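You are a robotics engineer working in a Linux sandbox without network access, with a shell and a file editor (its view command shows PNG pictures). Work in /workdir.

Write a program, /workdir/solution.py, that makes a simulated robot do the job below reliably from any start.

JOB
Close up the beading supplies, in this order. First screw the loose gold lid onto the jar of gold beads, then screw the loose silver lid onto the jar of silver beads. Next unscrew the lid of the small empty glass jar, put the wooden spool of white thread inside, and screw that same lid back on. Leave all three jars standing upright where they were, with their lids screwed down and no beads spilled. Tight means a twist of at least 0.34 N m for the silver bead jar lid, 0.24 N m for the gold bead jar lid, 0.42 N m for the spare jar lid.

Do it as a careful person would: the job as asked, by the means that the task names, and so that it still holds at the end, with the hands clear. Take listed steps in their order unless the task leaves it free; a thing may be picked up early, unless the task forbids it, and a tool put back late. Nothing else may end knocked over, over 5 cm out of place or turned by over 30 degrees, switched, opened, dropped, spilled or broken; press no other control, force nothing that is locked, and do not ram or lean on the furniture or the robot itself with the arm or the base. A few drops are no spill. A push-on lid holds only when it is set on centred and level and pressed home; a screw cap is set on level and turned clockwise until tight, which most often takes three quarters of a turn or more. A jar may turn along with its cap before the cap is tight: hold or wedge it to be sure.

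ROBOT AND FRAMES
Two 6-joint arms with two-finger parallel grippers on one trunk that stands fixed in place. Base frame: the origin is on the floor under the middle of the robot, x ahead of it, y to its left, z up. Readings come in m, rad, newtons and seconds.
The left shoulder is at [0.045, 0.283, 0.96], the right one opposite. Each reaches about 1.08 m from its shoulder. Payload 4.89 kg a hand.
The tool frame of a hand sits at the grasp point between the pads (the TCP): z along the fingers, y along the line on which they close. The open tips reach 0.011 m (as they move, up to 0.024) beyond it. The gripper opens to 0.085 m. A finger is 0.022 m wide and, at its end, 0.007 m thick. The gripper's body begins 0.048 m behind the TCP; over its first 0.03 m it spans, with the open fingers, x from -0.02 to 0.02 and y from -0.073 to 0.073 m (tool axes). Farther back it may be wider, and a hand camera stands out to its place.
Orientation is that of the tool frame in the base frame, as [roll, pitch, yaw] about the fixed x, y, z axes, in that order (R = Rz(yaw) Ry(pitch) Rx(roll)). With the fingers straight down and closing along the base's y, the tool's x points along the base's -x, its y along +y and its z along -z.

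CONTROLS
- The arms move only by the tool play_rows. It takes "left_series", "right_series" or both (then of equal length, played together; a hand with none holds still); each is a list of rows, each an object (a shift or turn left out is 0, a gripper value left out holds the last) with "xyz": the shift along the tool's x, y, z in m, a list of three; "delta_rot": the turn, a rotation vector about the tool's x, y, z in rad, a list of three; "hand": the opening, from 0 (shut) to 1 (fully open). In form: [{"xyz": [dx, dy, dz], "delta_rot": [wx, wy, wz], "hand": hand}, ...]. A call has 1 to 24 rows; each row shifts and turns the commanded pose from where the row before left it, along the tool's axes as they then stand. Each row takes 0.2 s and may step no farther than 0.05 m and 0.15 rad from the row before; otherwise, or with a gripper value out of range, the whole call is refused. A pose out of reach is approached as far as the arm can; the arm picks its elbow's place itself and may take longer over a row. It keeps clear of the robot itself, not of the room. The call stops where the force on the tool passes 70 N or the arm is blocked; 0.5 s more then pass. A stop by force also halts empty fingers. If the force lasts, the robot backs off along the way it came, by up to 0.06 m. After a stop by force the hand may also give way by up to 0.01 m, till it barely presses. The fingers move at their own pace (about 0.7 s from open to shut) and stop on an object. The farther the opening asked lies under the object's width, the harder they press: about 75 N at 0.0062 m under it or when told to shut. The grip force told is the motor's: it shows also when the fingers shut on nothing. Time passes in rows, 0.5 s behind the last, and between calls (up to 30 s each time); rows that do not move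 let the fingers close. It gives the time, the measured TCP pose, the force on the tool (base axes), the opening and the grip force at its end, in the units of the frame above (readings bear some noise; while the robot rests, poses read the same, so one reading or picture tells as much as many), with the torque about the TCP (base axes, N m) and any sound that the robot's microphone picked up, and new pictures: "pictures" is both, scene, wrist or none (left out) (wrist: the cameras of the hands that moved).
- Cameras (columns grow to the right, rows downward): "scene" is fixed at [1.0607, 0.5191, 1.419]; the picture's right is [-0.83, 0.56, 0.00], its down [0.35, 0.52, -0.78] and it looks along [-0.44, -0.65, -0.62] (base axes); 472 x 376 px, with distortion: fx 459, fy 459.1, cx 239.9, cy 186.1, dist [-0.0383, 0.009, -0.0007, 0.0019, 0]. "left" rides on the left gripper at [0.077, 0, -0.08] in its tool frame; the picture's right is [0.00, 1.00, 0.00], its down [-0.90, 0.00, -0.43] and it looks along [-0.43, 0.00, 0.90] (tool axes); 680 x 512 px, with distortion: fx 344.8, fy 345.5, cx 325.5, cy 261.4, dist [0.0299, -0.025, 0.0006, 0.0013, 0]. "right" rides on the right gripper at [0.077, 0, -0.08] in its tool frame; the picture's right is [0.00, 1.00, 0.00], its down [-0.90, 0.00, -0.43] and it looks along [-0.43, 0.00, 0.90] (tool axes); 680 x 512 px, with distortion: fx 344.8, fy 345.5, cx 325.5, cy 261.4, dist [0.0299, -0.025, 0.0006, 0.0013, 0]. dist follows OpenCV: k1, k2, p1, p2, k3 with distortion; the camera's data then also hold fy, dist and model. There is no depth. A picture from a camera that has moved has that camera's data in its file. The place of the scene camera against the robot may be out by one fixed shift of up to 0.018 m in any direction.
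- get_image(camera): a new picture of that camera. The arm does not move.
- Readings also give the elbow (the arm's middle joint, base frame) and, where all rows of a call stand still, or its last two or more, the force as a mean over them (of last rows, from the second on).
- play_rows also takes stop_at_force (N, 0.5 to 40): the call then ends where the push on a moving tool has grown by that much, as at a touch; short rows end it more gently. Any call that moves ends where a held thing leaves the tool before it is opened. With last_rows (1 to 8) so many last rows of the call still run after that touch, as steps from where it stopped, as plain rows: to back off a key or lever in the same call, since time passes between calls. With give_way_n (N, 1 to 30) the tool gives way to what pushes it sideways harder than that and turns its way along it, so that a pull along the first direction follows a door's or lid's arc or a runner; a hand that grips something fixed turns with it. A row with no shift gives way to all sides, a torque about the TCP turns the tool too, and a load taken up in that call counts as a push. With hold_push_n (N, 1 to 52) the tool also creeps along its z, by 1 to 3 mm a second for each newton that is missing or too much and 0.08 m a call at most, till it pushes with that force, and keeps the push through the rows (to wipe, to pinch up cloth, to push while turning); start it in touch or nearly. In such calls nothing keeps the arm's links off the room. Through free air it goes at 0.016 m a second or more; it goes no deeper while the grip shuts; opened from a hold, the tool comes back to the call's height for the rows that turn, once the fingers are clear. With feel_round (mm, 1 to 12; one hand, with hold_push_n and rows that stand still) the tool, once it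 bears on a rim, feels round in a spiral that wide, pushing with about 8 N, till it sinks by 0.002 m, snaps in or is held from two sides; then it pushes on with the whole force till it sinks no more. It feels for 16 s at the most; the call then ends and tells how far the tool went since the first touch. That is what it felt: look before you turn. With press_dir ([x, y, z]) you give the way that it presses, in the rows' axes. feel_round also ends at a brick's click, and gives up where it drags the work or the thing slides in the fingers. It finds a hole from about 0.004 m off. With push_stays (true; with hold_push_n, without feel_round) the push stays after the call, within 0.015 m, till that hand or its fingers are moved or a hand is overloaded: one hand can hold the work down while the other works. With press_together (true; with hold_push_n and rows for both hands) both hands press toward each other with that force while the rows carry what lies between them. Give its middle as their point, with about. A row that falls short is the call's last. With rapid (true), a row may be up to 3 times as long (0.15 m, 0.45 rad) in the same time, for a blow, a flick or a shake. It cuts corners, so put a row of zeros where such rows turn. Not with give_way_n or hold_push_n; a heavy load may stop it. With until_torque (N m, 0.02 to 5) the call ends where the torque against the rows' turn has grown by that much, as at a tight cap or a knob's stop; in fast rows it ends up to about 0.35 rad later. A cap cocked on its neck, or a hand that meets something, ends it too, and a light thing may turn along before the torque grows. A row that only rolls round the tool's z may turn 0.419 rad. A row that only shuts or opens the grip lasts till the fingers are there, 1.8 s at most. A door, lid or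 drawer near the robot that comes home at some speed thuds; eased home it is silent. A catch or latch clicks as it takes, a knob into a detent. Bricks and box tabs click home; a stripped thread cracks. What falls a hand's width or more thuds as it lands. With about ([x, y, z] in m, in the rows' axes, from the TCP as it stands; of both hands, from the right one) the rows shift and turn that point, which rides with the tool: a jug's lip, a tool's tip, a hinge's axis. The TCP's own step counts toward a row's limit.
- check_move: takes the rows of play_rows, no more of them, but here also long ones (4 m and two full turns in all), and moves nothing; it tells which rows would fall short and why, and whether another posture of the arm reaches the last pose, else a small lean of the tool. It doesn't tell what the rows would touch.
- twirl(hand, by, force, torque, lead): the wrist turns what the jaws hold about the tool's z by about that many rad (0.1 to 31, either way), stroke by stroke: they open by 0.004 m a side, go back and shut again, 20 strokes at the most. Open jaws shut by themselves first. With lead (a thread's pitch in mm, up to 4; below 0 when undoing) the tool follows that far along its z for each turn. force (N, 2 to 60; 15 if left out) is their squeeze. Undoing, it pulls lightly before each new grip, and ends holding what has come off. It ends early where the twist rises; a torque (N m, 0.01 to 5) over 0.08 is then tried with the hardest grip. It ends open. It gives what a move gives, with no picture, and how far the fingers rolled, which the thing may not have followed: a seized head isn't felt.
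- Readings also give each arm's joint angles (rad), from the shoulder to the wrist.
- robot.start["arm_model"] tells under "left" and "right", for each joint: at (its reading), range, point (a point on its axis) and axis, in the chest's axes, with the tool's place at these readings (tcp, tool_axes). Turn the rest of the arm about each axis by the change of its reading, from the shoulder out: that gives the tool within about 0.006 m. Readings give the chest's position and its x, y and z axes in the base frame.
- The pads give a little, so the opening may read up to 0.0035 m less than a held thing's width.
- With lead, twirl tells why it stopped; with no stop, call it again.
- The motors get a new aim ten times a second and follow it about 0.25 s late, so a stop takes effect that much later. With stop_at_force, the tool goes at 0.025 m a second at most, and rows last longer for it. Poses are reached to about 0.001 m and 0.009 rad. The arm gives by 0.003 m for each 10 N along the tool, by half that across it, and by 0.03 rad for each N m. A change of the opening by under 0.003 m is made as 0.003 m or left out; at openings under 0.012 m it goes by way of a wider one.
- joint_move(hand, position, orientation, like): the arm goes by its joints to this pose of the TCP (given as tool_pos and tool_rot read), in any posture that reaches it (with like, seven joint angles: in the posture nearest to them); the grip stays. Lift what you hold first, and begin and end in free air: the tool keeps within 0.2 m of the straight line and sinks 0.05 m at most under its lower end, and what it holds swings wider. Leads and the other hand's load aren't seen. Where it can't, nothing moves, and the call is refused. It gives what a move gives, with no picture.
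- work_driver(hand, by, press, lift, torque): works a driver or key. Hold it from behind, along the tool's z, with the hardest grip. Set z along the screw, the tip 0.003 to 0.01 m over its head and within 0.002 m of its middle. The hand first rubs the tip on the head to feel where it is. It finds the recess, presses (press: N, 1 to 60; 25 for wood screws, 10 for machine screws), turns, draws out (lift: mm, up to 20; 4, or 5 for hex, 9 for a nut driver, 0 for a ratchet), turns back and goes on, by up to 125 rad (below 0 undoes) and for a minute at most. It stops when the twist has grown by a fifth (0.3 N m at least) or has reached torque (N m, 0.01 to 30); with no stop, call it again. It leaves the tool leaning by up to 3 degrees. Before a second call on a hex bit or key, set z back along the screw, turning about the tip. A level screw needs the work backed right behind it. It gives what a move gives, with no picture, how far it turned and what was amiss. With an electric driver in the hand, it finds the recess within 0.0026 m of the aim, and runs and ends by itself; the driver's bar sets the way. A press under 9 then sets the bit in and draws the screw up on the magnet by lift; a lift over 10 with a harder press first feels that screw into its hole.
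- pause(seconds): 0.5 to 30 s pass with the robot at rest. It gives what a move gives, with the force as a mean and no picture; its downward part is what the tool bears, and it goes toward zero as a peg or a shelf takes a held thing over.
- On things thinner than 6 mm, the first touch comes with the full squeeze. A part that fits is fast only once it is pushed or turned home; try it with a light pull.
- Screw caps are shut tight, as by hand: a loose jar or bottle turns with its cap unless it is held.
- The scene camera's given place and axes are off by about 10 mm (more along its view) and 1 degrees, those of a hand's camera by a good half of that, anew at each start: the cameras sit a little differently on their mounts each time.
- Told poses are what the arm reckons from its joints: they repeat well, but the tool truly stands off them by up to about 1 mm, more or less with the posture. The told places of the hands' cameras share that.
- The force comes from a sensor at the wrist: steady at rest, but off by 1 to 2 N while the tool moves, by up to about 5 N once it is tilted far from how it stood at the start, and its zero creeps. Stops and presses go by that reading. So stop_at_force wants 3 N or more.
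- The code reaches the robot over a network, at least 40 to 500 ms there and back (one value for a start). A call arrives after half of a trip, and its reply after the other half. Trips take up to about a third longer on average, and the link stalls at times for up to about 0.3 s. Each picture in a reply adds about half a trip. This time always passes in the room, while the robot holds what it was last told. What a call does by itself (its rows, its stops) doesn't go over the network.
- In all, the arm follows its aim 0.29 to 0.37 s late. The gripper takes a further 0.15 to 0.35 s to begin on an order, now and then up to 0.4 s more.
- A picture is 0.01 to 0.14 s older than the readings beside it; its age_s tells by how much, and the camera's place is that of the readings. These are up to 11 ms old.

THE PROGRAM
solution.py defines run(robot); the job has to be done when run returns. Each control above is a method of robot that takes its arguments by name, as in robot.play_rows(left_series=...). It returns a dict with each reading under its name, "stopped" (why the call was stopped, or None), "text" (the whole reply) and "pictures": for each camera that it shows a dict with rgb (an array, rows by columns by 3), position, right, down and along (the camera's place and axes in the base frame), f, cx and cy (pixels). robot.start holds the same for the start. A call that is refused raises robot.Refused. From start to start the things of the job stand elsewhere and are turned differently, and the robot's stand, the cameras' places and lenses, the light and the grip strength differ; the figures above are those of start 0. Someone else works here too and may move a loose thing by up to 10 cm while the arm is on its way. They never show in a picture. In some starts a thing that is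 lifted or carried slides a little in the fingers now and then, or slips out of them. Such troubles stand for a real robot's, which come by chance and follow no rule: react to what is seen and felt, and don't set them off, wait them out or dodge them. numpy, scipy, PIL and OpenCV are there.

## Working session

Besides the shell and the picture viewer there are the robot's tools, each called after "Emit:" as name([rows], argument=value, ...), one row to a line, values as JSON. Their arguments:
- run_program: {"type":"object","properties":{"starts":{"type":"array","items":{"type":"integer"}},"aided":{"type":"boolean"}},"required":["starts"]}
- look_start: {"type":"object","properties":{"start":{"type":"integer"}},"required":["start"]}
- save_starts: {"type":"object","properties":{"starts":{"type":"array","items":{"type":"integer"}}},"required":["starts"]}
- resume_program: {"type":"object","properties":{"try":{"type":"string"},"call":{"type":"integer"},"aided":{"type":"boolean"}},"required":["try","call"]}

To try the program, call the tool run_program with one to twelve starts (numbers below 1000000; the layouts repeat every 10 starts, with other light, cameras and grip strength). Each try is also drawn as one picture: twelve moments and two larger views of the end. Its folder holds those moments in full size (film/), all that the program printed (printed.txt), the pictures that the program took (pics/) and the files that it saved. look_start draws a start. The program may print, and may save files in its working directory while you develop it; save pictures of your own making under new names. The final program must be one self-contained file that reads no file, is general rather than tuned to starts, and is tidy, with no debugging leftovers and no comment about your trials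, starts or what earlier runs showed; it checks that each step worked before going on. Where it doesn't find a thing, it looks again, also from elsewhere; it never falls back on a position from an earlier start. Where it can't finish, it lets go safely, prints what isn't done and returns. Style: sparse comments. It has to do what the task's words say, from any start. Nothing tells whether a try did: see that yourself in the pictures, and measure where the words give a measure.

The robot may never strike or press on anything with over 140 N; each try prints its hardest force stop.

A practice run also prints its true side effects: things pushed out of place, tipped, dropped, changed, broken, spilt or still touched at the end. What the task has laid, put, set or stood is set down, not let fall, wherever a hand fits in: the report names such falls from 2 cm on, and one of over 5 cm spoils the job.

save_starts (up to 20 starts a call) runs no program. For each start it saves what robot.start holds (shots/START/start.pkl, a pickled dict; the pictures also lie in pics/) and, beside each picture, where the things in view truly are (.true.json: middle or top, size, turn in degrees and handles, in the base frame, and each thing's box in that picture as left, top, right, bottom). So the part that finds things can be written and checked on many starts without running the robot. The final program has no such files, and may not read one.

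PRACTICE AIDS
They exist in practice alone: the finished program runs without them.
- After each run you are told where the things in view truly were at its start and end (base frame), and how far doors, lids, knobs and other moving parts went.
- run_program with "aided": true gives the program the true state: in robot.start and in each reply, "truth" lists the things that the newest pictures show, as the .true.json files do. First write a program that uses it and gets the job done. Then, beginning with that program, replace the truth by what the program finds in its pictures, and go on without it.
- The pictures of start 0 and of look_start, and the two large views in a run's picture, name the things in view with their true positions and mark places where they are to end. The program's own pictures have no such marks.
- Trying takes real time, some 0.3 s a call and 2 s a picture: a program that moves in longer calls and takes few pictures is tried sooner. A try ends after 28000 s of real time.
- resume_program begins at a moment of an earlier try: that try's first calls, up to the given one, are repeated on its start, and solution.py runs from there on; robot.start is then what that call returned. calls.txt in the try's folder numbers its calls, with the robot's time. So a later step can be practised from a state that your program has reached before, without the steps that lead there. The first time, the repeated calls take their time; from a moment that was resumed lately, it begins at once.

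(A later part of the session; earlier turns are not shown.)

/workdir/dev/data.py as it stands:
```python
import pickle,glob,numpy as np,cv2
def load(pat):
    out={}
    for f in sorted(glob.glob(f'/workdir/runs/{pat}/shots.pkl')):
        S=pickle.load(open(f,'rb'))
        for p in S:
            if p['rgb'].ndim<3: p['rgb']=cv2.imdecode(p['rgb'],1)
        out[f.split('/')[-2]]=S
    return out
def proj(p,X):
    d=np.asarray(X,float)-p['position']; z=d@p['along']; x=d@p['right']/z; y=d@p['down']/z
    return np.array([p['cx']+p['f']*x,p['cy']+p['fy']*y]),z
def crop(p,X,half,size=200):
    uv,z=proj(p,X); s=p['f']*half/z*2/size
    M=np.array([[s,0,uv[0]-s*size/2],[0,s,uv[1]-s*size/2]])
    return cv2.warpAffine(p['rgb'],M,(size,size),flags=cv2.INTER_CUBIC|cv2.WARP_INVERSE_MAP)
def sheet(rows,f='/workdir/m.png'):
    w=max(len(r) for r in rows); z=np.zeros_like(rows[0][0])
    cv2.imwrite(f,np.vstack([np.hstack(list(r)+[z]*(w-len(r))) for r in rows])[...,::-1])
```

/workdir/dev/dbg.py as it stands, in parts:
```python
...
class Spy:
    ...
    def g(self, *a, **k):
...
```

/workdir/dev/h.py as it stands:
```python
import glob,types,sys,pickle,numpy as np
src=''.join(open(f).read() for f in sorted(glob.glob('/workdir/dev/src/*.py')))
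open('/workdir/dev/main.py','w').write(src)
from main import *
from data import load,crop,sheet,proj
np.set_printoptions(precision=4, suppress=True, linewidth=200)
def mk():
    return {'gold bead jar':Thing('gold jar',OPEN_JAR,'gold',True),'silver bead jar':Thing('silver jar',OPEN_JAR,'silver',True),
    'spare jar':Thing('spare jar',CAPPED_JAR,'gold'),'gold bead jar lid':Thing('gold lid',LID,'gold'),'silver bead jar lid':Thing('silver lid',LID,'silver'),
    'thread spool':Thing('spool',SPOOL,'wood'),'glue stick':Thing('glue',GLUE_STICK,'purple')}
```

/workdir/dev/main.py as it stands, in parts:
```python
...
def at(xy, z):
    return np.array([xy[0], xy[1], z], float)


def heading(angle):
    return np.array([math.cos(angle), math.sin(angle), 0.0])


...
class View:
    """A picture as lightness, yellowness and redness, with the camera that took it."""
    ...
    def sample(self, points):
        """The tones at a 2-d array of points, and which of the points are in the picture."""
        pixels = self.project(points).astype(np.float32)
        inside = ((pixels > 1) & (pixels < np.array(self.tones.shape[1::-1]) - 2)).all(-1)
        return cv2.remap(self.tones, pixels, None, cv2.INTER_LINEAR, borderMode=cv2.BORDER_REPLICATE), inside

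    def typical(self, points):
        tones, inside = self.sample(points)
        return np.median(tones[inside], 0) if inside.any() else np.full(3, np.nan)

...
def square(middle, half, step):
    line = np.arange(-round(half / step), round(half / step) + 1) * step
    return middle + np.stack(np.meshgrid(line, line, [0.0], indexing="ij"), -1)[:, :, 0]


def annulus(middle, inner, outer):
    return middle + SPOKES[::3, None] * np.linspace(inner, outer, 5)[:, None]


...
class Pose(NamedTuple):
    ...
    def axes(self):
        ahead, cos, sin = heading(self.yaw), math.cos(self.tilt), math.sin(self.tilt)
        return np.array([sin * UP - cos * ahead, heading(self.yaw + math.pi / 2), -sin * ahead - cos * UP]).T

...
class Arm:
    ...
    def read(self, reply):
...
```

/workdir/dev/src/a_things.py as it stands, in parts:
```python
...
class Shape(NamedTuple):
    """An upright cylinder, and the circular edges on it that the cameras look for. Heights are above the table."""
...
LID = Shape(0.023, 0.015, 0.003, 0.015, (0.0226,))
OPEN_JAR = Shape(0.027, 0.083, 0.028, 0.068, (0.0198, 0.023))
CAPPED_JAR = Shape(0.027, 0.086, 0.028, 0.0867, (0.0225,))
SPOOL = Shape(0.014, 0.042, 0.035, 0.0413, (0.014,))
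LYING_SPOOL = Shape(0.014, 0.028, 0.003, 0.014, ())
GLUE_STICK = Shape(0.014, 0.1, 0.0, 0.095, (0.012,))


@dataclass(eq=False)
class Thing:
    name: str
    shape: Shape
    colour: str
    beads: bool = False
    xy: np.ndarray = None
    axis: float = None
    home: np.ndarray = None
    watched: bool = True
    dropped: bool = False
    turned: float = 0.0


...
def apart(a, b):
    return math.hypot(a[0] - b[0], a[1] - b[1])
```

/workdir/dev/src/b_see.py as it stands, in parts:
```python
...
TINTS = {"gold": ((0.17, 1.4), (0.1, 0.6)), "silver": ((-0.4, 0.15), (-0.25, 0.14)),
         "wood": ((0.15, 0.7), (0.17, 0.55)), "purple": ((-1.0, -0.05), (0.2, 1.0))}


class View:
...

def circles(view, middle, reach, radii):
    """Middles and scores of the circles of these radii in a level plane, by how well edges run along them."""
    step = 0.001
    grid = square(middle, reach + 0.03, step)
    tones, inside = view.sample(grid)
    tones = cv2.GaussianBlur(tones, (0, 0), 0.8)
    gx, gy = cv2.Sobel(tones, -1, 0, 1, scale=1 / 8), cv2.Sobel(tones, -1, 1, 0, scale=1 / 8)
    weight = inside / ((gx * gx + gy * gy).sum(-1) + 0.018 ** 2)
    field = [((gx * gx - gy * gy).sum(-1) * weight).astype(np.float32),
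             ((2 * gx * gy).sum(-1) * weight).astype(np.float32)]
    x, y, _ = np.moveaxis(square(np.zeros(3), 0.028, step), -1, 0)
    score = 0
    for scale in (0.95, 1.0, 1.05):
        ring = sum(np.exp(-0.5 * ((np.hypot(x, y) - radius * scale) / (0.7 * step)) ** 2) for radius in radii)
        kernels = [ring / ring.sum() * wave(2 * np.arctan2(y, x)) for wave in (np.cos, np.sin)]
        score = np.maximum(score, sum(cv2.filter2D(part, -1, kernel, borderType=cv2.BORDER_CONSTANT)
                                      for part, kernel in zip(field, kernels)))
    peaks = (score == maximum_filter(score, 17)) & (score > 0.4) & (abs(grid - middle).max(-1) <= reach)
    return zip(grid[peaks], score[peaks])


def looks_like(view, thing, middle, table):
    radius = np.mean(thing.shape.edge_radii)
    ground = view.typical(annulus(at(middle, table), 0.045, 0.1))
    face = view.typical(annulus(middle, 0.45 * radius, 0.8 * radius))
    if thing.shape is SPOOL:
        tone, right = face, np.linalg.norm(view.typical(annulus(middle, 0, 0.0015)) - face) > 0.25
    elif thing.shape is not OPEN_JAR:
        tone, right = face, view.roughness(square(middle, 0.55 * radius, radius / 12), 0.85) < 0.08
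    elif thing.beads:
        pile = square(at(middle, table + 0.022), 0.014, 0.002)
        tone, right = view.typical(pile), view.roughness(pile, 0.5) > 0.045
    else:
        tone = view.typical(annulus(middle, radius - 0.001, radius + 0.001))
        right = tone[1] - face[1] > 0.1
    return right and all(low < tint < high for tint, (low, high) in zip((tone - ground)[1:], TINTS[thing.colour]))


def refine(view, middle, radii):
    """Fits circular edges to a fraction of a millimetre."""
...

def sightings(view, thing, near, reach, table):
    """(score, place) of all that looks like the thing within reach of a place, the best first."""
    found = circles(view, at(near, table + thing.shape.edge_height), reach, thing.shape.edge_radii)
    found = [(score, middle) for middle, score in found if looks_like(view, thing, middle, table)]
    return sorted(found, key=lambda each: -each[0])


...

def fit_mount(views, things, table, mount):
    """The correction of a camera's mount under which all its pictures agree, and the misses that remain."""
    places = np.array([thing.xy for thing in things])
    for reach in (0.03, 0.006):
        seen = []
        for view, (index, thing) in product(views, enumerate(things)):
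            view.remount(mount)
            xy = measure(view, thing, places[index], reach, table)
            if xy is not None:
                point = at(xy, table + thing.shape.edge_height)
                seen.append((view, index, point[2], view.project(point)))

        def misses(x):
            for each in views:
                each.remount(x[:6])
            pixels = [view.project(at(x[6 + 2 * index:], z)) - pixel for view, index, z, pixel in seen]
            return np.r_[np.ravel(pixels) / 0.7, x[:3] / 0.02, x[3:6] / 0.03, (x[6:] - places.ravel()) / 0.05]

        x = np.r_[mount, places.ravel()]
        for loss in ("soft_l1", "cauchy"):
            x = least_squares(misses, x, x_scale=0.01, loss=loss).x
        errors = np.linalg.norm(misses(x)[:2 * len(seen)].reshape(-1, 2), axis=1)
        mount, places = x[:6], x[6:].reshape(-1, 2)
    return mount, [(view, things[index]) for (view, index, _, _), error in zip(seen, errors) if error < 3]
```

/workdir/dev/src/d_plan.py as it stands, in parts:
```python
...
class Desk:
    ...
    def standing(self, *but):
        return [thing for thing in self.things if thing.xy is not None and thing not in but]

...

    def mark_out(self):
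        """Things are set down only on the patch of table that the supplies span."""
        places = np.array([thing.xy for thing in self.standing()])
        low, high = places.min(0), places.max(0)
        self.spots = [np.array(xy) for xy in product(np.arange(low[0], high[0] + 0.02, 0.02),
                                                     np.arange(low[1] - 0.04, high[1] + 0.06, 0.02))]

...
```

View /workdir/m.png

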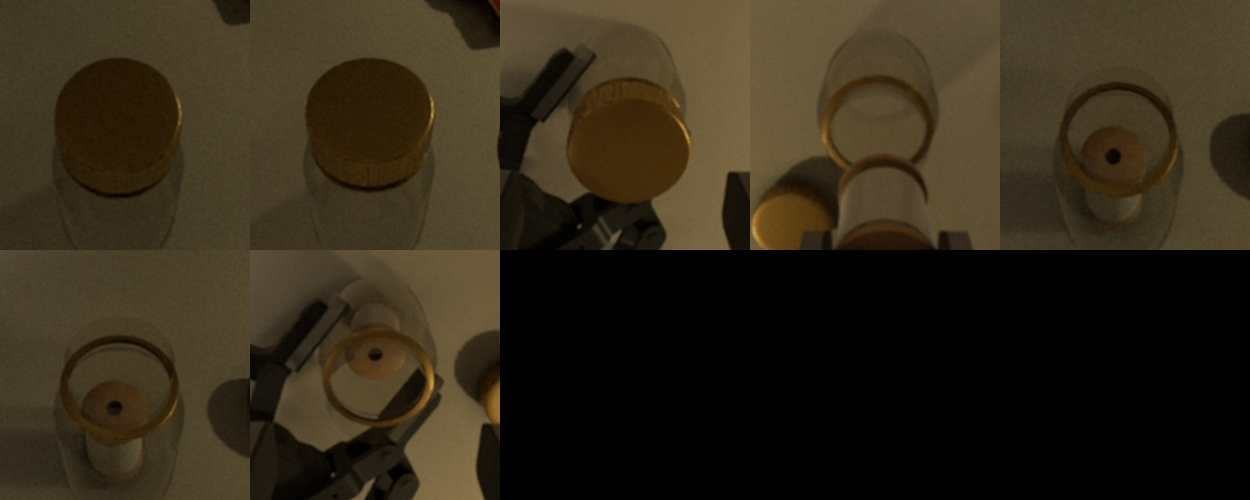

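```bash
cd /workdir/dev; cat > t4.py <<'E'
from h import *
import time
D=load('010*')
AXES=np.arange(0,math.pi,math.pi/12)
def bars(view, middle, reach):
    grid = square(middle, reach + 0.03, 0.002)
    tones, inside = view.sample(grid)
    offsets = square(np.zeros(3), 0.026, 0.002)
    scores = []
    for angle in AXES:
        along, across = offsets @ heading(angle), abs(offsets @ heading(angle + math.pi / 2))
        parts = [(abs(along - at_) < half) & (abs(across - off) < wide) for at_, half, off, wide in
                 ((0, 0.011, 0, 0.008), (-0.019, 0.003, 0, 0.009), (0.019, 0.003, 0, 0.009), (0, 0.011, 0.02, 0.003))]
        thread, *ends, beside = (cv2.filter2D(tones, -1, part / part.sum()) for part in parts)
        wood = np.minimum(*ends)[..., 2] - np.maximum(thread, beside)[..., 2]
        white = (thread - beside)[..., 0]
        scores.append(np.stack([wood, white,(beside-thread)[...,1],(np.minimum(*ends)-thread)[...,1]],-1)*inside[...,None])
    return grid, np.array(scores)
for k,X,ang,idx in ((47,[0.829,0.22],-13,[28,29]+list(range(31,39))),(41,[0.733,0.003],161,range(65,73))):
    S=D['010_start%d'%k]
    for i in idx:
        v=View(S[i]['cam'],S[i],np.zeros(6))
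        t=time.time();g,s=bars(v,at(v.eye + 0.3 * v.axes[:, 2],0.77),0.3); t=time.time()-t
        sc=np.minimum(s[...,0],s[...,1]+0.1)
        best=sc.max(0); pk=(best==maximum_filter(best,17))&(best>0.06)
        o=sorted([(round(float(best[a,b]),2),np.round(g[a,b,:2]-X,3).tolist(),round(math.degrees(AXES[sc[:,a,b].argmax()])),np.round(s[sc[:,a,b].argmax(),a,b],2).tolist()) for a,b in np.argwhere(pk)],reverse=True)
        print(k,i,round(t,2),[(a,b,c,[round(x,2) for x in d]) for a,b,c,d in o[:2]])
E
python3 t4.py
```

```text
47 28 0.7 [(0.46, [0.122, -0.158], 135, [0.46, 0.36, -0.26, 0.2]), (0.33, [0.178, -0.036], 0, [0.34, 0.23, -0.36, 0.17])]
47 29 0.67 [(0.32, [0.098, -0.067], 45, [0.32, 0.23, -0.49, 0.11]), (0.31, [0.124, -0.159], 135, [0.31, 0.25, -0.19, 0.13])]
47 31 0.69 [(0.26, [0.18, 0.389], 90, [0.26, 0.42, 0.06, 0.19]), (0.12, [0.192, 0.179], 90, [0.12, 0.06, -0.0, -0.18])]
47 32 0.7 [(0.38, [0.096, -0.07], 45, [0.45, 0.28, -0.35, 0.17]), (0.24, [0.096, -0.092], 105, [0.24, 0.16, -0.1, 0.11])]
47 33 0.65 [(0.41, [0.097, -0.071], 45, [0.47, 0.31, -0.4, 0.18]), (0.39, [0.253, -0.167], 135, [0.39, 0.29, -0.16, -0.01])]
47 34 0.66 [(0.58, [0.15, -0.21], 120, [0.58, 0.61, -0.26, -0.02]), (0.43, [0.124, -0.158], 135, [0.45, 0.33, -0.15, 0.2])]
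47 35 0.73 [(0.27, [-0.109, -1.017], 30, [0.29, 0.17, 0.17, 0.22]), (0.19, [0.243, -0.709], 0, [0.19, 0.42, -0.01, 0.14])]
47 36 0.64 [(0.3, [0.242, -0.704], 165, [0.3, 0.2, -0.0, 0.27]), (0.24, [0.242, -0.66], 15, [0.24, 0.18, 0.01, 0.19])]
47 37 0.65 [(0.43, [0.117, -0.152], 135, [0.43, 0.34, -0.24, 0.17]), (0.32, [0.109, -0.13], 90, [0.34, 0.22, -0.2, 0.18])]
47 38 0.64 [(0.6, [0.142, -0.199], 135, [0.6, 0.68, -0.35, -0.02]), (0.41, [0.118, -0.151], 135, [0.41, 0.32, -0.26, 0.15])]
41 65 0.66 [(0.25, [0.32, 0.606], 90, [0.25, 0.42, 0.07, 0.21]), (0.11, [0.088, 0.782], 90, [0.12, 0.01, -0.0, 0.16])]
41 66 0.7 [(0.17, [0.233, 0.127], 105, [0.17, 0.41, -0.17, -0.05]), (0.12, [0.053, 0.717], 30, [0.12, 0.1, 0.01, -0.0])]
41 67 0.7 [(0.48, [0.383, 0.149], 15, [0.58, 0.38, 0.3, 0.67]), (0.4, [0.237, 0.147], 45, [0.43, 0.3, -0.36, 0.18])]
41 68 0.73 [(0.6, [0.293, 0.008], 120, [0.6, 0.53, -0.24, -0.13]), (0.45, [0.383, 0.048], 105, [0.46, 0.35, -0.07, -0.11])]
41 69 0.75 [(0.3, [0.383, -0.507], 0, [0.3, 0.43, -0.0, 0.24]), (0.28, [0.027, -0.817], 30, [0.31, 0.18, 0.17, 0.27])]
41 70 0.72 [(0.4, [0.384, -0.501], 0, [0.4, 0.32, 0.05, 0.37]), (0.33, [0.384, -0.461], 0, [0.33, 0.26, 0.05, 0.29])]
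41 71 0.73 [(0.43, [0.335, 0.086], 90, [0.55, 0.33, -0.13, 0.2]), (0.38, [0.259, 0.05], 135, [0.38, 0.32, -0.3, 0.14])]
41 72 0.74 [(0.62, [0.285, 0.004], 135, [0.62, 0.66, -0.35, 0.01]), (0.47, [0.385, 0.044], 75, [0.48, 0.37, -0.05, -0.23])]
```

```bash
cd /workdir/dev; cat > t4.py <<'E'
from h import *
import time
D=load('010*')
AXES=np.arange(0,math.pi,math.pi/12)
offsets = square(np.zeros(3), 0.026, 0.002)
for k,X,ang,idx in ((47,[0.829,0.22],-13,[28,29]+list(range(31,39))),(41,[0.733,0.003],161,range(65,73))):
    S=D['010_start%d'%k]
    for i in idx:
        v=View(S[i]['cam'],S[i],np.zeros(6))
        grid=square(at(X,0.77),0.045,0.002); tones,inside=v.sample(grid)
        if not inside[22,22]: continue
        ground=v.typical(annulus(at(X,0.75),0.045,0.1))
        best=None
        for angle in AXES:
            along, across = offsets @ heading(angle), abs(offsets @ heading(angle + math.pi / 2))
            parts = [(abs(along - at_) < half) & (abs(across - off) < wide) for at_, half, off, wide in
                 ((0, 0.011, 0, 0.008), (-0.019, 0.003, 0, 0.009), (0.019, 0.003, 0, 0.009), (0, 0.011, 0.02, 0.003))]
            th,e1,e2,be=(cv2.filter2D(tones-ground, -1, part / part.sum()) for part in parts)
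            sc=(np.minimum(e1,e2)-np.maximum(th,be))[...,2][14:31,14:31]
            a,b=np.array(np.unravel_index(sc.argmax(),sc.shape))+14
            if best is None or sc.max()>best[0]: best=sc.max(),round(math.degrees(angle)),grid[a,b,:2]-X,*(np.round(q[a,b],2) for q in (th,e1,e2,be))
        print(k,i,*best)
E
python3 t4.py
```

```text
47 28 0.26059416 75 [0.002 0.   ] [-0.03 -0.05 -0.01] [-0.59  0.3   0.27] [-0.46  0.31  0.28] [-0.41 -0.    0.01]
47 29 0.26369455 75 [0.002 0.004] [ 0.06 -0.05 -0.02] [-0.32  0.33  0.28] [-0.36  0.33  0.28] [-0.38  0.    0.02]
47 31 0.29108372 75 [0.002 0.   ] [-0.09 -0.04 -0.  ] [-0.81  0.31  0.29] [-0.63  0.34  0.3 ] [-0.18 -0.   -0.  ]
47 32 0.24495551 75 [ 0.008 -0.002] [ 0.14 -0.05 -0.02] [-0.5   0.3   0.25] [-0.41  0.3   0.27] [-0.27 -0.01  0.01]
47 33 0.23020157 75 [-0.002  0.002] [-0.24 -0.06 -0.  ] [-0.64  0.26  0.24] [-0.64  0.26  0.25] [-0.31 -0.    0.01]
47 34 0.24087039 75 [0.006 0.002] [ 0.07 -0.06 -0.02] [-0.27  0.3   0.26] [-0.33  0.3   0.25] [-0.48  0.    0.01]
47 38 0.20623168 75 [0.004 0.008] [ 0.12 -0.06 -0.02] [-0.2   0.32  0.27] [-0.24  0.27  0.23] [-0.42  0.01  0.02]
41 67 0.25862733 60 [-0.002 -0.002] [ 0.1  -0.1  -0.06] [-0.61  0.24  0.23] [-0.45  0.29  0.25] [-0.33 -0.05 -0.03]
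41 68 0.24403998 75 [-0.002  0.   ] [ 0.1  -0.1  -0.06] [-0.38  0.23  0.22] [-0.47  0.23  0.23] [-0.37 -0.04 -0.03]
41 71 0.29966936 90 [-0.008 -0.004] [-0.3  -0.13 -0.06] [-0.41  0.31  0.27] [-0.88  0.47  0.26] [-0.08 -0.06 -0.04]
41 72 0.27204493 75 [ 0.006 -0.006] [ 0.24 -0.05 -0.04] [-0.21  0.29  0.26] [-0.31  0.28  0.25] [-0.35 -0.05 -0.03]
```

```bash
cd /workdir/dev; cp -r src src_v1; python3 - <<'E'
import re
def sub(f,a,b,n=1):
    s=open(f).read(); assert s.count(a)>=1,(f,a); open(f,'w').write(s.replace(a,b) if n==0 else s.replace(a,b,n))
A='src/a_things.py'
sub(A,'''OPEN_JAR = Shape''','''UPTURNED_LID = LID._replace(edge_radii=(0.0208, 0.023))
OPEN_JAR = Shape''')
sub(A,'''LYING_SPOOL = Shape(0.014, 0.028, 0.003, 0.014, ())
GLUE_STICK = Shape(0.014, 0.1, 0.0, 0.095, (0.012,))
''','''LYING_SPOOL = Shape(0.0115, 0.028, 0.003, 0.02, ())
GLUE_STICK = Shape(0.014, 0.1, 0.0, 0.095, (0.012,))
OTHER_WAY_UP = {LID: UPTURNED_LID, UPTURNED_LID: LID, SPOOL: LYING_SPOOL, LYING_SPOOL: SPOOL}
''')
sub(A,'''class Thing:
''','''class Thing:
    """Only a lying spool has an axis. A thing is astray when it has fallen or sits askew."""
''')
sub(A,"    dropped: bool = False","    astray: bool = False")

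B='src/b_see.py'
sub(B,'''         "wood": ((0.15, 0.7), (0.17, 0.55)), "purple": ((-1.0, -0.05), (0.2, 1.0))}

''','''         "wood": ((0.15, 0.7), (0.17, 0.55)), "white": ((-0.25, 0.03), (-0.12, 0.05)),
         "purple": ((-1.0, -0.05), (0.2, 1.0))}


class Sighting(NamedTuple):
    score: float
    point: np.ndarray
    axis: float = None

''')
sub(B,'''def circles(view''','''def tinted(tones, colour):
    low, high = np.transpose(TINTS[colour])
    return ((tones[..., 1:] > low) & (tones[..., 1:] < high)).all(-1)


def peaks(score, grid, middle, reach):
    return np.nonzero((score == maximum_filter(score, 17)) & (score > 0.4) & (abs(grid - middle).max(-1) <= reach))


def circles(view''')
sub(B,'''"""Middles and scores of the circles of these radii in a level plane, by how well edges run along them."""''','''"""The circles of these radii in a level plane, scored by how well edges run along them."""''')
sub(B,'''    peaks = (score == maximum_filter(score, 17)) & (score > 0.4) & (abs(grid - middle).max(-1) <= reach)
    return zip(grid[peaks], score[peaks])
''','''    return [Sighting(score[peak], grid[peak]) for peak in zip(*peaks(score, grid, middle, reach))]


def lying_spools(view, middle, reach):
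    """All that looks like white thread between two wooden flanges."""
    grid, offsets = square(middle, reach + 0.03, 0.002), square(np.zeros(3), 0.026, 0.002)
    tones, inside = view.sample(grid)
    axes, scores = np.linspace(0, math.pi, 16, endpoint=False), []
    for axis in axes:
        along, across = offsets @ heading(axis), abs(offsets @ heading(axis + math.pi / 2))
        parts = [(abs(along) < 0.011) & (abs(across - 0.02) < 0.003), (abs(along) < 0.011) & (across < 0.008),
                 *((abs(along - end) < 0.003) & (across < 0.009) for end in (-0.019, 0.019))]
        beside, thread, head, foot = (cv2.filter2D(tones, -1, part / part.sum()) for part in parts)
        right = inside & tinted(thread - beside, "white") & tinted(head - beside, "wood") & tinted(foot - beside, "wood")
        scores.append(3 * right * (np.minimum(head, foot) - np.maximum(thread, beside))[..., 2])
    score, axis = np.max(scores, 0), axes[np.argmax(scores, 0)]
    return [Sighting(score[peak], grid[peak], axis[peak]) for peak in zip(*peaks(score, grid, middle, reach))]
''')
sub(B,'''        tone, right = face, np.linalg.norm(view.typical(annulus(middle, 0, 0.0015)) - face) > 0.25
''','''        has_hole = np.linalg.norm(view.typical(annulus(middle, 0, 0.0015)) - face) > 0.25
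        tone, right = face, has_hole or thing.astray
    elif thing.shape is UPTURNED_LID:
        tone, right = face, True
''')
sub(B,'''        right = tone[1] - face[1] > 0.1
    return right and all(low < tint < high for tint, (low, high) in zip((tone - ground)[1:], TINTS[thing.colour]))
''','''        right = tone[1] - view.typical(annulus(middle, 0.7 * radius, 0.8 * radius))[1] > 0.1
    return right and tinted(tone - ground, thing.colour)
''')
s=open(B).read()
i=s.index('def sightings('); j=s.index('def fit_mount(')
s=s[:i]+'''def best_first(found):
    return sorted(found, key=lambda each: -each.score)


def sightings(view, thing, near, reach, table):
    """All that looks like the thing within reach of a place."""
    middle = at(near, table + thing.shape.edge_height)
    if thing.shape is LYING_SPOOL:
        return best_first(lying_spools(view, middle, reach))
    found = circles(view, middle, reach, thing.shape.edge_radii)
    return best_first(each for each in found if looks_like(view, thing, each.point, table))


def measure(view, thing, near, reach, table):
    for found in sightings(view, thing, near, reach, table):
        return (refine(view, found.point, thing.shape.edge_radii) if found.axis is None else found.point)[:2]
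    return None


def agreed_sightings(views, thing, table, tolerance, near=None):
    """The places at which several pictures show the thing."""
    seen = [sightings(view, thing, view.eye + 0.3 * view.axes[:, 2], 0.3, table) if near is None
            else sightings(view, thing, near, tolerance, table) for view in views]
    agreed = []
    for seed in chain(*seen):
        votes = [next((each for each in found if apart(each.point, seed.point) < tolerance), None) for found in seen]
        scores, points, axes = zip(*best_first(filter(None, votes)))
        support = np.prod([*scores, 0.4, 0.4][:3])
        if len(scores) > 1 and support > 0.1:
            agreed.append(Sighting(support, np.average(points, 0, np.array(scores) ** 4), axes[0]))
    return best_first(agreed)


'''+s[j:]
open(B,'w').write(s)
E
cat > t6.py <<'E'
from h import *
import time,copy
D=load('0[01][07]*')
for k,S in D.items():
    # survey groups
    idx=[i for i,p in enumerate(S) if (p['tag'] or '').startswith('survey') or p['tag'] is None]
    groups=[]
    if k.startswith('010'):
        groups=[idx[:8],idx[-8:]]
    else: groups=[list(range(8))]
    for g in groups:
        V=[View(S[i]['cam'],S[i],np.zeros(6)) for i in g]
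        tr={}
        for i in g: tr.update(S[i]['truth'])
        out=[]
        for n,t in mk().items():
            if 'jar'==n[-3:] or 'glue' in n: continue
            for shape,astray in ((t.shape,False),(OTHER_WAY_UP[t.shape],True))+(((SPOOL,True),) if t.shape is SPOOL else ()):
                t.shape=shape; t.astray=astray
                f=agreed_sightings(V,t,0.75,0.025)
                good=[x for x in f if apart(x.point,tr[n]['centre'])<0.03]; bad=[x for x in f if apart(x.point,tr[n]['centre'])>=0.03 and all(apart(x.point,tr[m]['centre'])>0.03 for m in ('gold bead jar','silver bead jar','spare jar'))]
                out.append(f"{n[:6]}{'*' if astray else ''}{'L' if shape is LYING_SPOOL else ''}[{tr[n].get('tilt')}] {good[0].score if good else 0:.2f}"+(f" !{bad[0].score:.2f}@{np.round(bad[0].point[:2],2)}" if bad else ''))
        print(k,' | '.join(out),flush=True)
E
time python3 t6.py
```

```text
007_start21 gold b[0] 0.89 !0.12@[0.84 0.25] | gold b*[0] 0.83 | silver[0] 0.51 !0.17@[ 0.73 -0.1 ] | silver*[0] 0.41 !0.21@[0.89 0.02] | thread[0] 0.80 | thread*L[0] 0.00 !3.69@[0.97 0.12] | thread*[0] 0.80
007_start22 gold b[0] 0.91 !0.12@[0.99 0.42] | gold b*[0] 0.87 | silver[0] 0.33 !0.20@[ 0.71 -0.01] | silver*[0] 0.33 !0.16@[ 0.71 -0.01] | thread[0] 0.66 | thread*L[0] 0.20 !3.58@[1.06 0.13] | thread*[0] 0.66 !0.12@[0.94 0.54]
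007_start23 gold b[0] 0.88 | gold b*[0] 0.83 | silver[0] 0.56 !0.11@[0.72 0.12] | silver*[0] 0.47 !0.32@[ 0.86 -0.04] | thread[0] 0.34 | thread*L[0] 0.00 !3.43@[1.   0.05] | thread*[0] 0.34
007_start24 gold b[0] 0.91 !0.12@[0.99 0.52] | gold b*[0] 0.86 !0.10@[0.99 0.52] | silver[0] 0.65 !0.13@[ 0.73 -0.09] | silver*[0] 0.49 !0.13@[ 0.88 -0.14] | thread[0] 0.31 | thread*L[0] 0.00 !3.49@[1.01 0.11] | thread*[0] 0.31
007_start25 gold b[0] 0.92 | gold b*[0] 0.88 | silver[0] 0.53 !0.13@[ 0.73 -0.01] | silver*[0] 0.43 !0.22@[0.75 0.12] | thread[0] 0.33 | thread*L[0] 0.00 !3.07@[0.96 0.14] | thread*[0] 0.33 !0.10@[0.73 0.04]
007_start26 gold b[0] 0.89 !0.25@[ 0.82 -0.01] | gold b*[0] 0.85 !0.21@[ 0.82 -0.01] | silver[0] 0.37 !0.28@[ 0.94 -0.18] | silver*[0] 0.33 !0.16@[ 0.89 -0.42] | thread[0] 0.76 | thread*L[0] 0.17 !2.99@[1.04 0.13] | thread*[0] 0.76
007_start27 gold b[0] 0.92 | gold b*[0] 0.87 | silver[0] 0.61 !0.21@[ 0.74 -0.07] | silver*[0] 0.48 !0.19@[ 0.87 -0.14] | thread[0] 0.75 | thread*L[0] 0.31 !3.41@[1.04 0.11] | thread*[0] 0.75 !0.18@[ 1.07 -0.15]
007_start28 gold b[0] 0.90 !0.12@[0.83 0.21] | gold b*[0] 0.83 | silver[0] 0.59 !0.32@[0.92 0.04] | silver*[0] 0.45 !0.24@[0.92 0.03] | thread[0] 0.76 | thread*L[0] 0.16 !3.33@[1.   0.06] | thread*[0] 0.76
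010_start41 gold b[0] 0.84 !0.13@[0.99 0.48] | gold b*[0] 0.77 !0.11@[0.99 0.48] | silver[0] 0.56 !0.23@[0.89 0.02] | silver*[0] 0.46 !0.20@[0.89 0.02] | thread[0] 0.76 | thread*L[0] 0.00 !3.79@[1.   0.06] | thread*[0] 0.76
010_start41 gold b[180] 0.89 !0.12@[0.99 0.48] | gold b*[180] 0.83 !0.10@[0.99 0.48] | silver[179] 0.68 !0.53@[0.89 0.04] | silver*[179] 0.56 !0.42@[0.89 0.04] | thread[0] 0.00 | thread*L[0] 0.58 !2.81@[1.01 0.06] | thread*[0] 0.00
010_start43 gold b[0] 0.83 !0.12@[1.01 0.48] | gold b*[0] 0.81 | silver[0] 0.52 | silver*[0] 0.40 | thread[0] 0.74 | thread*L[0] 0.00 !2.86@[0.98 0.14] | thread*[0] 0.74
010_start43 gold b[0] 0.86 !0.12@[1.01 0.48] | gold b*[0] 0.82 | silver[180] 0.71 !0.11@[ 0.72 -0.1 ] | silver*[180] 0.60 !0.11@[ 0.72 -0.11] | thread[0] 0.71 | thread*L[0] 0.00 !1.72@[0.98 0.13] | thread*[0] 0.71 !0.12@[0.96 0.61]
010_start44 gold b[0] 0.84 !0.14@[1.   0.53] | gold b*[0] 0.76 | silver[0] 0.63 !0.12@[0.96 0.1 ] | silver*[0] 0.50 !0.11@[0.96 0.1 ] | thread[0] 0.64 | thread*L[0] 0.15 !3.57@[1.07 0.23] | thread*[0] 0.64 !0.11@[0.95 0.66]
010_start44 gold b[0] 0.84 !0.14@[1.   0.53] | gold b*[0] 0.76 !0.12@[ 1.05 -0.42] | silver[179] 0.72 !0.11@[0.96 0.1 ] | silver*[179] 0.59 !0.10@[0.96 0.1 ] | thread[0] 0.64 | thread*L[0] 0.00 !3.57@[1.07 0.23] | thread*[0] 0.64 !0.11@[0.95 0.66]
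010_start47 gold b[0] 0.90 !0.12@[0.95 0.48] | gold b*[0] 0.84 !0.10@[ 0.99 -0.46] | silver[0] 0.57 !0.17@[ 0.75 -0.07] | silver*[0] 0.47 !0.17@[ 0.87 -0.09] | thread[0] 0.72 | thread*L[0] 0.31 !2.57@[0.92 0.14] | thread*[0] 0.72 !0.18@[ 1.07 -0.14]
010_start47 gold b[180] 0.93 !0.12@[0.95 0.48] | gold b*[180] 0.86 !0.10@[ 0.99 -0.46] | silver[180] 0.30 !0.16@[ 0.75 -0.07] | silver*[180] 0.59 !0.19@[ 0.87 -0.09] | thread[90] 0.00 !0.12@[0.81 0.18] | thread*L[90] 0.37 !3.26@[0.93 0.14] | thread*[90] 0.00 !0.17@[ 1.06 -0.14]
real	4m47.377s
user	4m34.785s
sys	0m14.822s
```

```bash
cd /workdir/dev; cat > t7.py <<'E'
from h import *
D=load('0[01][079]*')
R=[]
for k,S in D.items():
    idx=[i for i,p in enumerate(S) if p['cam']!='scene' and ((p['tag'] or '').startswith(('survey','sight:silver lid')) or p['tag'] is None)]
    idx=idx[:8]+[i for i in idx[8:] if i>=idx[-8] or 'sight' in (S[i]['tag'] or '')] if not k.startswith('007') else list(range(8))
    tr={}
    for i in range(8): tr.update(S[i]['truth'])
    for i in idx:
        tr.update(S[i]['truth']); X=tr['silver bead jar lid']
        v=View(S[i]['cam'],S[i],np.zeros(6)); t=mk()['silver bead jar lid']
        for f in sightings(v,t,v.eye+0.3*v.axes[:,2],0.3,0.75):
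            if f.point[0]>0.95: continue
            ground = v.typical(annulus(at(f.point, 0.75), 0.045, 0.1)); face = v.typical(annulus(f.point, 0.01, 0.018))
            R.append((k[4:],i,apart(f.point,X['centre'])<0.02,X['tilt'],f.score,*(face-ground),*ground))
pickle.dump(R,open('silver.pkl','wb'))
import matplotlib; matplotlib.use('Agg')
E
time python3 t7.py 2>&1 | tail -1
cat > t8.py <<'E'
import pickle,numpy as np,cv2
R=pickle.load(open('silver.pkl','rb'))
im=np.full((600,1200,3),255,np.uint8)
for r in R:
    col=(0,150,0) if r[2] and r[3]<90 else (255,0,0) if r[2] else (0,0,255)
    cv2.circle(im,(int(400+r[6]*1000),int(600-(r[4]-0.35)*900)),3,col,-1)
    cv2.circle(im,(int(1000+r[7]*1000),int(600-(r[4]-0.35)*900)),3,col,-1)
for x0 in (400,1000):
  for v in (-0.3,-0.2,-0.1,0,0.1): cv2.line(im,(int(x0+v*1000),0),(int(x0+v*1000),600),(200,200,200) if v else (0,0,0))
cv2.imwrite('/workdir/m.png',im)
T=np.array([r[4:] for r in R if r[2] and r[3]<90]); print(len(T)); print(np.round(np.percentile(T,[0,5,25,50,75,95,100],axis=0),2))
T=np.array([r[4:] for r in R if not r[2]]); print(len(T)); print(np.round(np.percentile(T,[0,5,25,50,75,95,100],axis=0),2))
E
python3 t8.py
```

```text
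ModuleNotFoundError: No module named 'matplotlib'
66
[[ 0.42 -0.77 -0.22 -0.14  4.59  0.32  0.12]
 [ 0.48 -0.73 -0.21 -0.12  4.64  0.32  0.12]
 [ 0.69 -0.57 -0.13 -0.05  4.72  0.35  0.18]
 [ 0.79 -0.25 -0.07 -0.02  4.79  0.37  0.21]
 [ 0.84 -0.07 -0.01  0.02  4.87  0.42  0.26]
 [ 0.95  0.38  0.03  0.05  4.97  0.47  0.31]
 [ 0.98  0.59  0.05  0.07  5.03  0.51  0.34]]
447
[[ 0.4  -1.77 -0.19 -0.09  3.62  0.26  0.12]
 [ 0.41 -1.46 -0.11 -0.06  4.31  0.34  0.14]
 [ 0.42 -0.66 -0.05 -0.02  4.53  0.4   0.22]
 [ 0.47 -0.21 -0.01 -0.    4.65  0.43  0.25]
 [ 0.54 -0.1   0.03  0.03  4.77  0.45  0.27]
 [ 0.86  0.13  0.07  0.09  5.    0.52  0.33]
 [ 0.96  0.88  0.15  0.14  5.27  0.62  0.41]]
real	0m30.140s
user	0m28.544s
sys	0m1.952s
```

View /workdir/m.png

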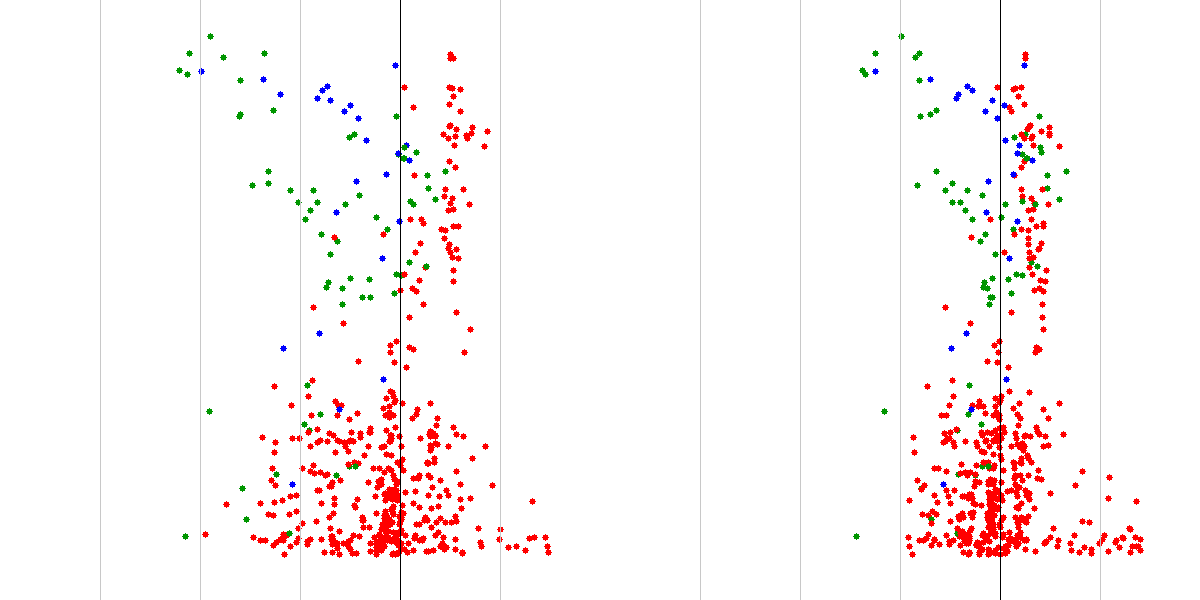

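```bash
cd /workdir/dev; cat > t8.py <<'E'
from h import *
R=pickle.load(open('silver.pkl','rb'))
D=load('0[01][079]*'); D={k[4:]:v for k,v in D.items()}
t=mk()['silver bead jar lid']
ims=[];seen=set()
for r in sorted(R,key=lambda r:-r[4]):
    if r[2] or r[4]<0.66 or (r[0],r[1]) in seen: continue
    seen.add((r[0],r[1])); p=D[r[0]][r[1]]; v=View(p['cam'],p,np.zeros(6))
    f=[f for f in sightings(v,t,v.eye+0.3*v.axes[:,2],0.3,0.75) if abs(f.score-r[4])<1e-6][0]
    im=np.clip(crop(p,f.point,0.06,150)*1.6,0,255).astype(np.uint8); cv2.putText(im,f'{r[4]:.2f} L{r[5]:.2f} y{r[6]:.2f}',(2,12),0,0.4,(255,255,255)); ims.append(im)
    if len(ims)==45: break
sheet([ims[i:i+9] for i in range(0,len(ims),9)])
E
python3 t8.py
```

```text
(no output)
```

View /workdir/m.png

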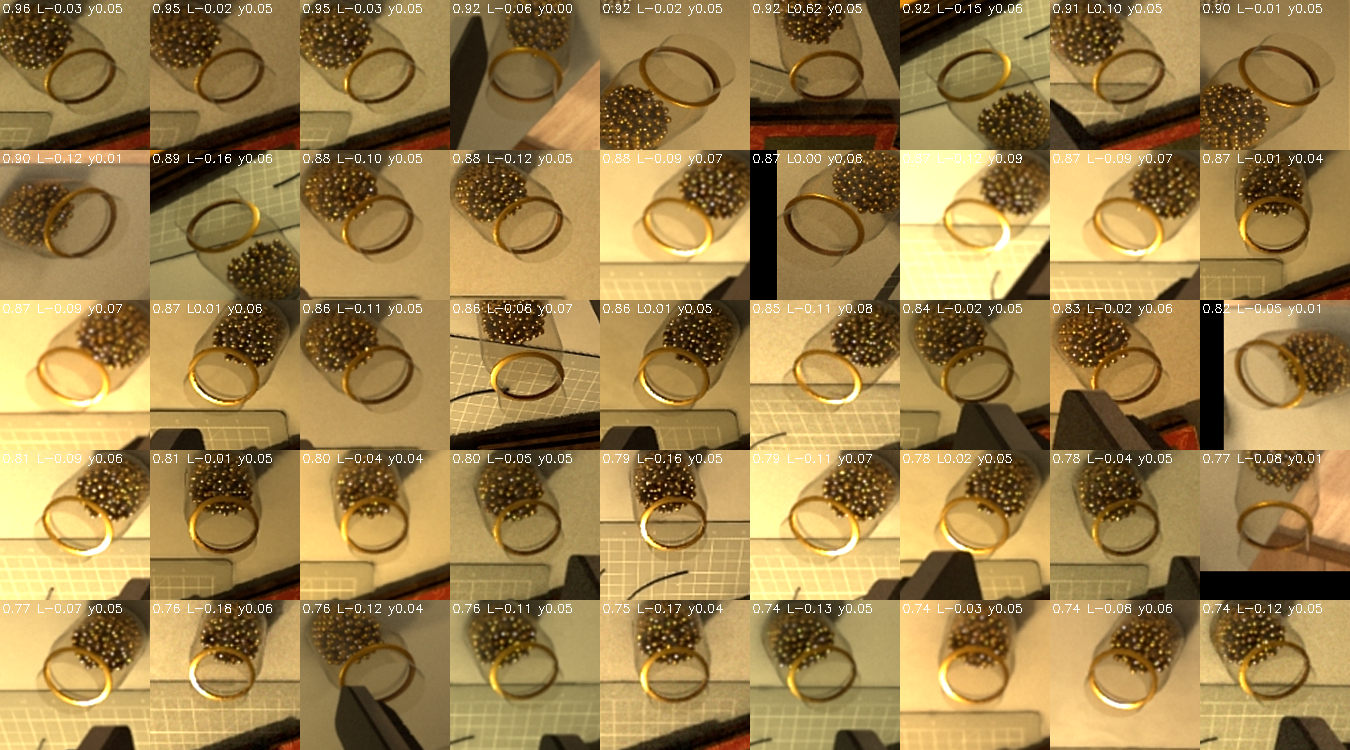

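```bash
cd /workdir/dev; python3 - <<'E'
def sub(f,a,b,n=1):
    s=open(f).read(); assert s.count(a)>=1,(f,a); open(f,'w').write(s.replace(a,b) if n==0 else s.replace(a,b,n))
B='src/b_see.py'
s=open(B).read()
i=s.index('def sightings('); j=s.index('def fit_mount(')
s=s[:i]+'''def sightings(view, thing, near, reach, desk):
    """All that looks like the thing within reach of a place."""
    middle = at(near, desk.height + thing.shape.edge_height)
    if thing.shape is LYING_SPOOL:
        found = lying_spools(view, middle, reach)
    else:
        found = [each for each in circles(view, middle, reach, thing.shape.edge_radii)
                 if looks_like(view, thing, each.point, desk.height)]
    return best_first(each for each in found if not desk.hides(thing, each.point, view.eye))


def measure(view, thing, near, reach, desk):
    for found in sightings(view, thing, near, reach, desk):
        return (refine(view, found.point, thing.shape.edge_radii) if found.axis is None else found.point)[:2]
    return None


def agreed_sightings(views, thing, desk, tolerance, near=None):
    """The places at which several pictures show the thing."""
    seen = [sightings(view, thing, view.eye + 0.3 * view.axes[:, 2], 0.3, desk) if near is None
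            else sightings(view, thing, near, tolerance, desk) for view in views]
    agreed = []
    for seed in chain(*seen):
        votes = [next((each for each in found if apart(each.point, seed.point) < tolerance), None) for found in seen]
        scores, points, axes = zip(*best_first(filter(None, votes)))
        support = np.prod([*scores, 0.4, 0.4][:3])
        if len(scores) > 1 and support > 0.1:
            agreed.append(Sighting(support, np.average(points, 0, np.array(scores) ** 4), axes[0]))
    return best_first(agreed)


'''+s[j:]
s=s.replace('def fit_mount(views, things, table, mount)','def fit_mount(views, things, desk, mount)').replace('measure(view, thing, places[index], reach, table)','measure(view, thing, places[index], reach, desk)').replace('at(xy, table + thing.shape.edge_height)','at(xy, desk.height + thing.shape.edge_height)')
open(B,'w').write(s)
sub('src/d_plan.py','''    def mark_out(self):''','''    def hides(self, thing, point, eye):
        """Whether the top of something taller lies between the eye and a point on the thing."""
        taller = [other for other in self.standing(thing) if other.shape.edge_height > thing.shape.edge_height + 0.02]
        shares = [(self.height + other.shape.edge_height - eye[2]) / (point[2] - eye[2]) for other in taller]
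        return any(apart(eye + share * (point - eye), other.xy) < 0.8 * other.shape.radius
                   for other, share in zip(taller, shares))

    def mark_out(self):''')
E
cat > t4.py <<'E'
from h import *
D=load('010*')
offsets = square(np.zeros(3), 0.026, 0.002)
ims=[]
for k,idx in ((47,range(31,39)),(41,range(65,73))):
    S=D['010_start%d'%k]
    for i in idx:
        v=View(S[i]['cam'],S[i],np.zeros(6))
        for f in best_first(lying_spools(v,at(v.eye + 0.3 * v.axes[:, 2],0.77),0.3))[:3]:
            tones,_=v.sample(f.point+offsets); axis=f.axis
            along, across = offsets @ heading(axis), abs(offsets @ heading(axis + math.pi / 2))
            parts = [(abs(along) < 0.011) & (abs(across - 0.02) < 0.003), (abs(along) < 0.011) & (across < 0.008),
                 *((abs(along - end) < 0.003) & (across < 0.009) for end in (-0.019, 0.019))]
            b,t,h,ft=(tones[p].mean(0) for p in parts)
            print(k,i,round(f.score,2),np.round(f.point[:2],2),'beside',np.round(b,2),'thread',np.round(t-b,2),np.round(h-t,2),np.round(ft-t,2), 'sd',np.round(tones[parts[1]].std(0),2))
E
python3 t4.py
```

```text
47 32 1.45 [0.93 0.15] beside [3.71 0.89 0.69] thread [-0.01  0.01 -0.06] [0.04 0.23 0.54] [0.02 0.24 0.57] sd [0.12 0.2  0.36]
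47 32 0.85 [0.92 0.17] beside [3.77 0.84 0.77] thread [-0.58 -0.13  0.02] [0.4  0.38 0.33] [0.49 0.29 0.28] sd [0.44 0.28 0.24]
47 32 0.75 [0.83 0.22] beside [4.1  0.44 0.27] thread [ 0.45 -0.06 -0.03] [-0.68  0.36  0.28] [-0.46  0.38  0.31] sd [0.22 0.01 0.02]
47 33 1.52 [1.01 0.18] beside [3.7  0.99 0.9 ] thread [-0.02  0.01 -0.02] [0.02 0.27 0.53] [0.06 0.3  0.53] sd [0.14 0.23 0.4 ]
47 33 1.48 [1.05 0.11] beside [3.81 1.01 0.93] thread [ 0.05  0.   -0.03] [0.1  0.25 0.52] [-0.02  0.26  0.54] sd [0.15 0.22 0.42]
47 33 1.42 [0.92 0.13] beside [3.62 0.9  0.75] thread [ 0.06 -0.   -0.09] [0.1  0.28 0.59] [0.13 0.32 0.56] sd [0.07 0.21 0.44]
47 34 1.57 [0.92 0.14] beside [3.74 0.97 0.81] thread [-0.01 -0.04 -0.1 ] [0.18 0.29 0.63] [0.15 0.35 0.65] sd [0.08 0.22 0.43]
47 34 1.54 [0.97 0.06] beside [3.92 0.99 0.88] thread [0.05 0.02 0.01] [0.04 0.24 0.51] [0.02 0.24 0.52] sd [0.1  0.22 0.47]
47 34 1.54 [1.02 0.18] beside [3.75 1.01 0.91] thread [-0.04 -0.    0.01] [0.1  0.26 0.52] [0.09 0.29 0.51] sd [0.18 0.22 0.42]
47 35 1.42 [ 0.73 -0.81] beside [4.49 0.72 0.27] thread [-0.04 -0.04 -0.04] [-0.05  0.24  0.52] [0.01 0.27 0.52] sd [0.07 0.06 0.06]
47 35 0.58 [ 1.07 -0.49] beside [4.87 0.32 0.11] thread [ 0.42  0.01 -0.  ] [-0.77  0.14  0.2 ] [-0.76  0.17  0.22] sd [0.09 0.02 0.02]
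47 35 0.51 [ 0.76 -0.83] beside [4.45 0.67 0.22] thread [-0. -0.  0.] [0.34 0.25 0.17] [0.33 0.24 0.17] sd [0.01 0.02 0.01]
47 36 0.96 [ 1.07 -0.49] beside [4.97 0.35 0.12] thread [0.11 0.01 0.01] [-0.92  0.26  0.32] [-0.95  0.3   0.36] sd [0.23 0.06 0.06]
47 36 0.72 [ 1.07 -0.44] beside [4.97 0.35 0.13] thread [ 0.17 -0.01 -0.01] [-0.84  0.2   0.28] [-0.77  0.2   0.25] sd [0.17 0.05 0.05]
47 36 0.45 [ 1.02 -0.48] beside [4.22 0.33 0.15] thread [-0.34  0.02  0.03] [0.89 0.27 0.15] [0.03 0.21 0.28] sd [0.52 0.09 0.08]
47 37 0.52 [ 1.02 -0.49] beside [4.01 0.32 0.17] thread [ 0.18  0.01 -0.01] [-0.48  0.15  0.22] [0.69 0.3  0.18] sd [0.61 0.07 0.08]
47 38 1.26 [0.96 0.06] beside [3.63 0.93 0.75] thread [0.01 0.02 0.05] [-0.06  0.2   0.49] [-0.    0.17  0.42] sd [0.08 0.21 0.45]
47 38 1.15 [0.93 0.1 ] beside [3.15 0.47 0.4 ] thread [ 0.33  0.02 -0.01] [0.09 0.45 0.49] [0.11 0.32 0.39] sd [0.19 0.2  0.31]
47 38 1.04 [0.96 0.02] beside [3.14 0.63 0.53] thread [-0.03 -0.05 -0.07] [0.45 0.42 0.42] [0.05 0.23 0.49] sd [0.52 0.3  0.18]
41 67 1.5 [1.06 0.18] beside [3.74 1.02 0.92] thread [-0.03 -0.01 -0.04] [0.1  0.25 0.54] [0.09 0.31 0.54] sd [0.12 0.21 0.4 ]
41 67 1.43 [0.97 0.14] beside [3.75 0.99 0.82] thread [-0.01  0.   -0.  ] [0.08 0.22 0.48] [0.07 0.28 0.55] sd [0.09 0.22 0.43]
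41 67 1.35 [1.   0.06] beside [3.64 0.57 0.29] thread [-0.07 -0.05  0.02] [0.09 0.24 0.45] [0.06 0.25 0.47] sd [0.18 0.12 0.05]
41 68 1.6 [1.01 0.06] beside [3.86 1.01 0.9 ] thread [ 0.07  0.02 -0.  ] [0.03 0.25 0.53] [-0.    0.26  0.54] sd [0.09 0.22 0.45]
41 68 1.46 [1.06 0.18] beside [3.69 1.01 0.91] thread [-0.03 -0.   -0.02] [0.07 0.24 0.51] [0.09 0.29 0.52] sd [0.15 0.21 0.4 ]
41 68 1.22 [0.98 0.15] beside [3.67 0.89 0.7 ] thread [ 0.02  0.01 -0.05] [0.   0.21 0.45] [0.01 0.27 0.56] sd [0.12 0.21 0.37]
41 69 1.59 [ 0.77 -0.82] beside [4.61 0.77 0.34] thread [-0.03 -0.05 -0.07] [-0.1   0.26  0.61] [-0.05  0.28  0.6 ] sd [0.05 0.04 0.04]
41 71 1.21 [1.   0.05] beside [3.65 0.98 0.81] thread [ 0.06 -0.02 -0.07] [0.05 0.21 0.47] [-0.07  0.26  0.61] sd [0.08 0.22 0.44]
41 71 0.89 [ 0.72 -0.  ] beside [4.51 0.35 0.17] thread [-0.27 -0.07 -0.02] [-0.1   0.44  0.33] [-0.56  0.59  0.32] sd [0.26 0.03 0.02]
41 72 1.3 [1.01 0.05] beside [3.68 1.01 0.87] thread [ 0.03 -0.03 -0.12] [0.08 0.26 0.58] [0.07 0.22 0.55] sd [0.09 0.22 0.47]
41 72 0.98 [1.01 0.  ] beside [3.14 0.64 0.62] thread [ 0.04 -0.03 -0.11] [0.5  0.42 0.44] [0.   0.24 0.6 ] sd [0.57 0.33 0.2 ]
41 72 0.8 [ 0.73 -0.  ] beside [4.23 0.37 0.19] thread [ 0.49 -0.06 -0.03] [-0.47  0.37  0.3 ] [-0.48  0.38  0.3 ] sd [0.17 0.04 0.02]
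```

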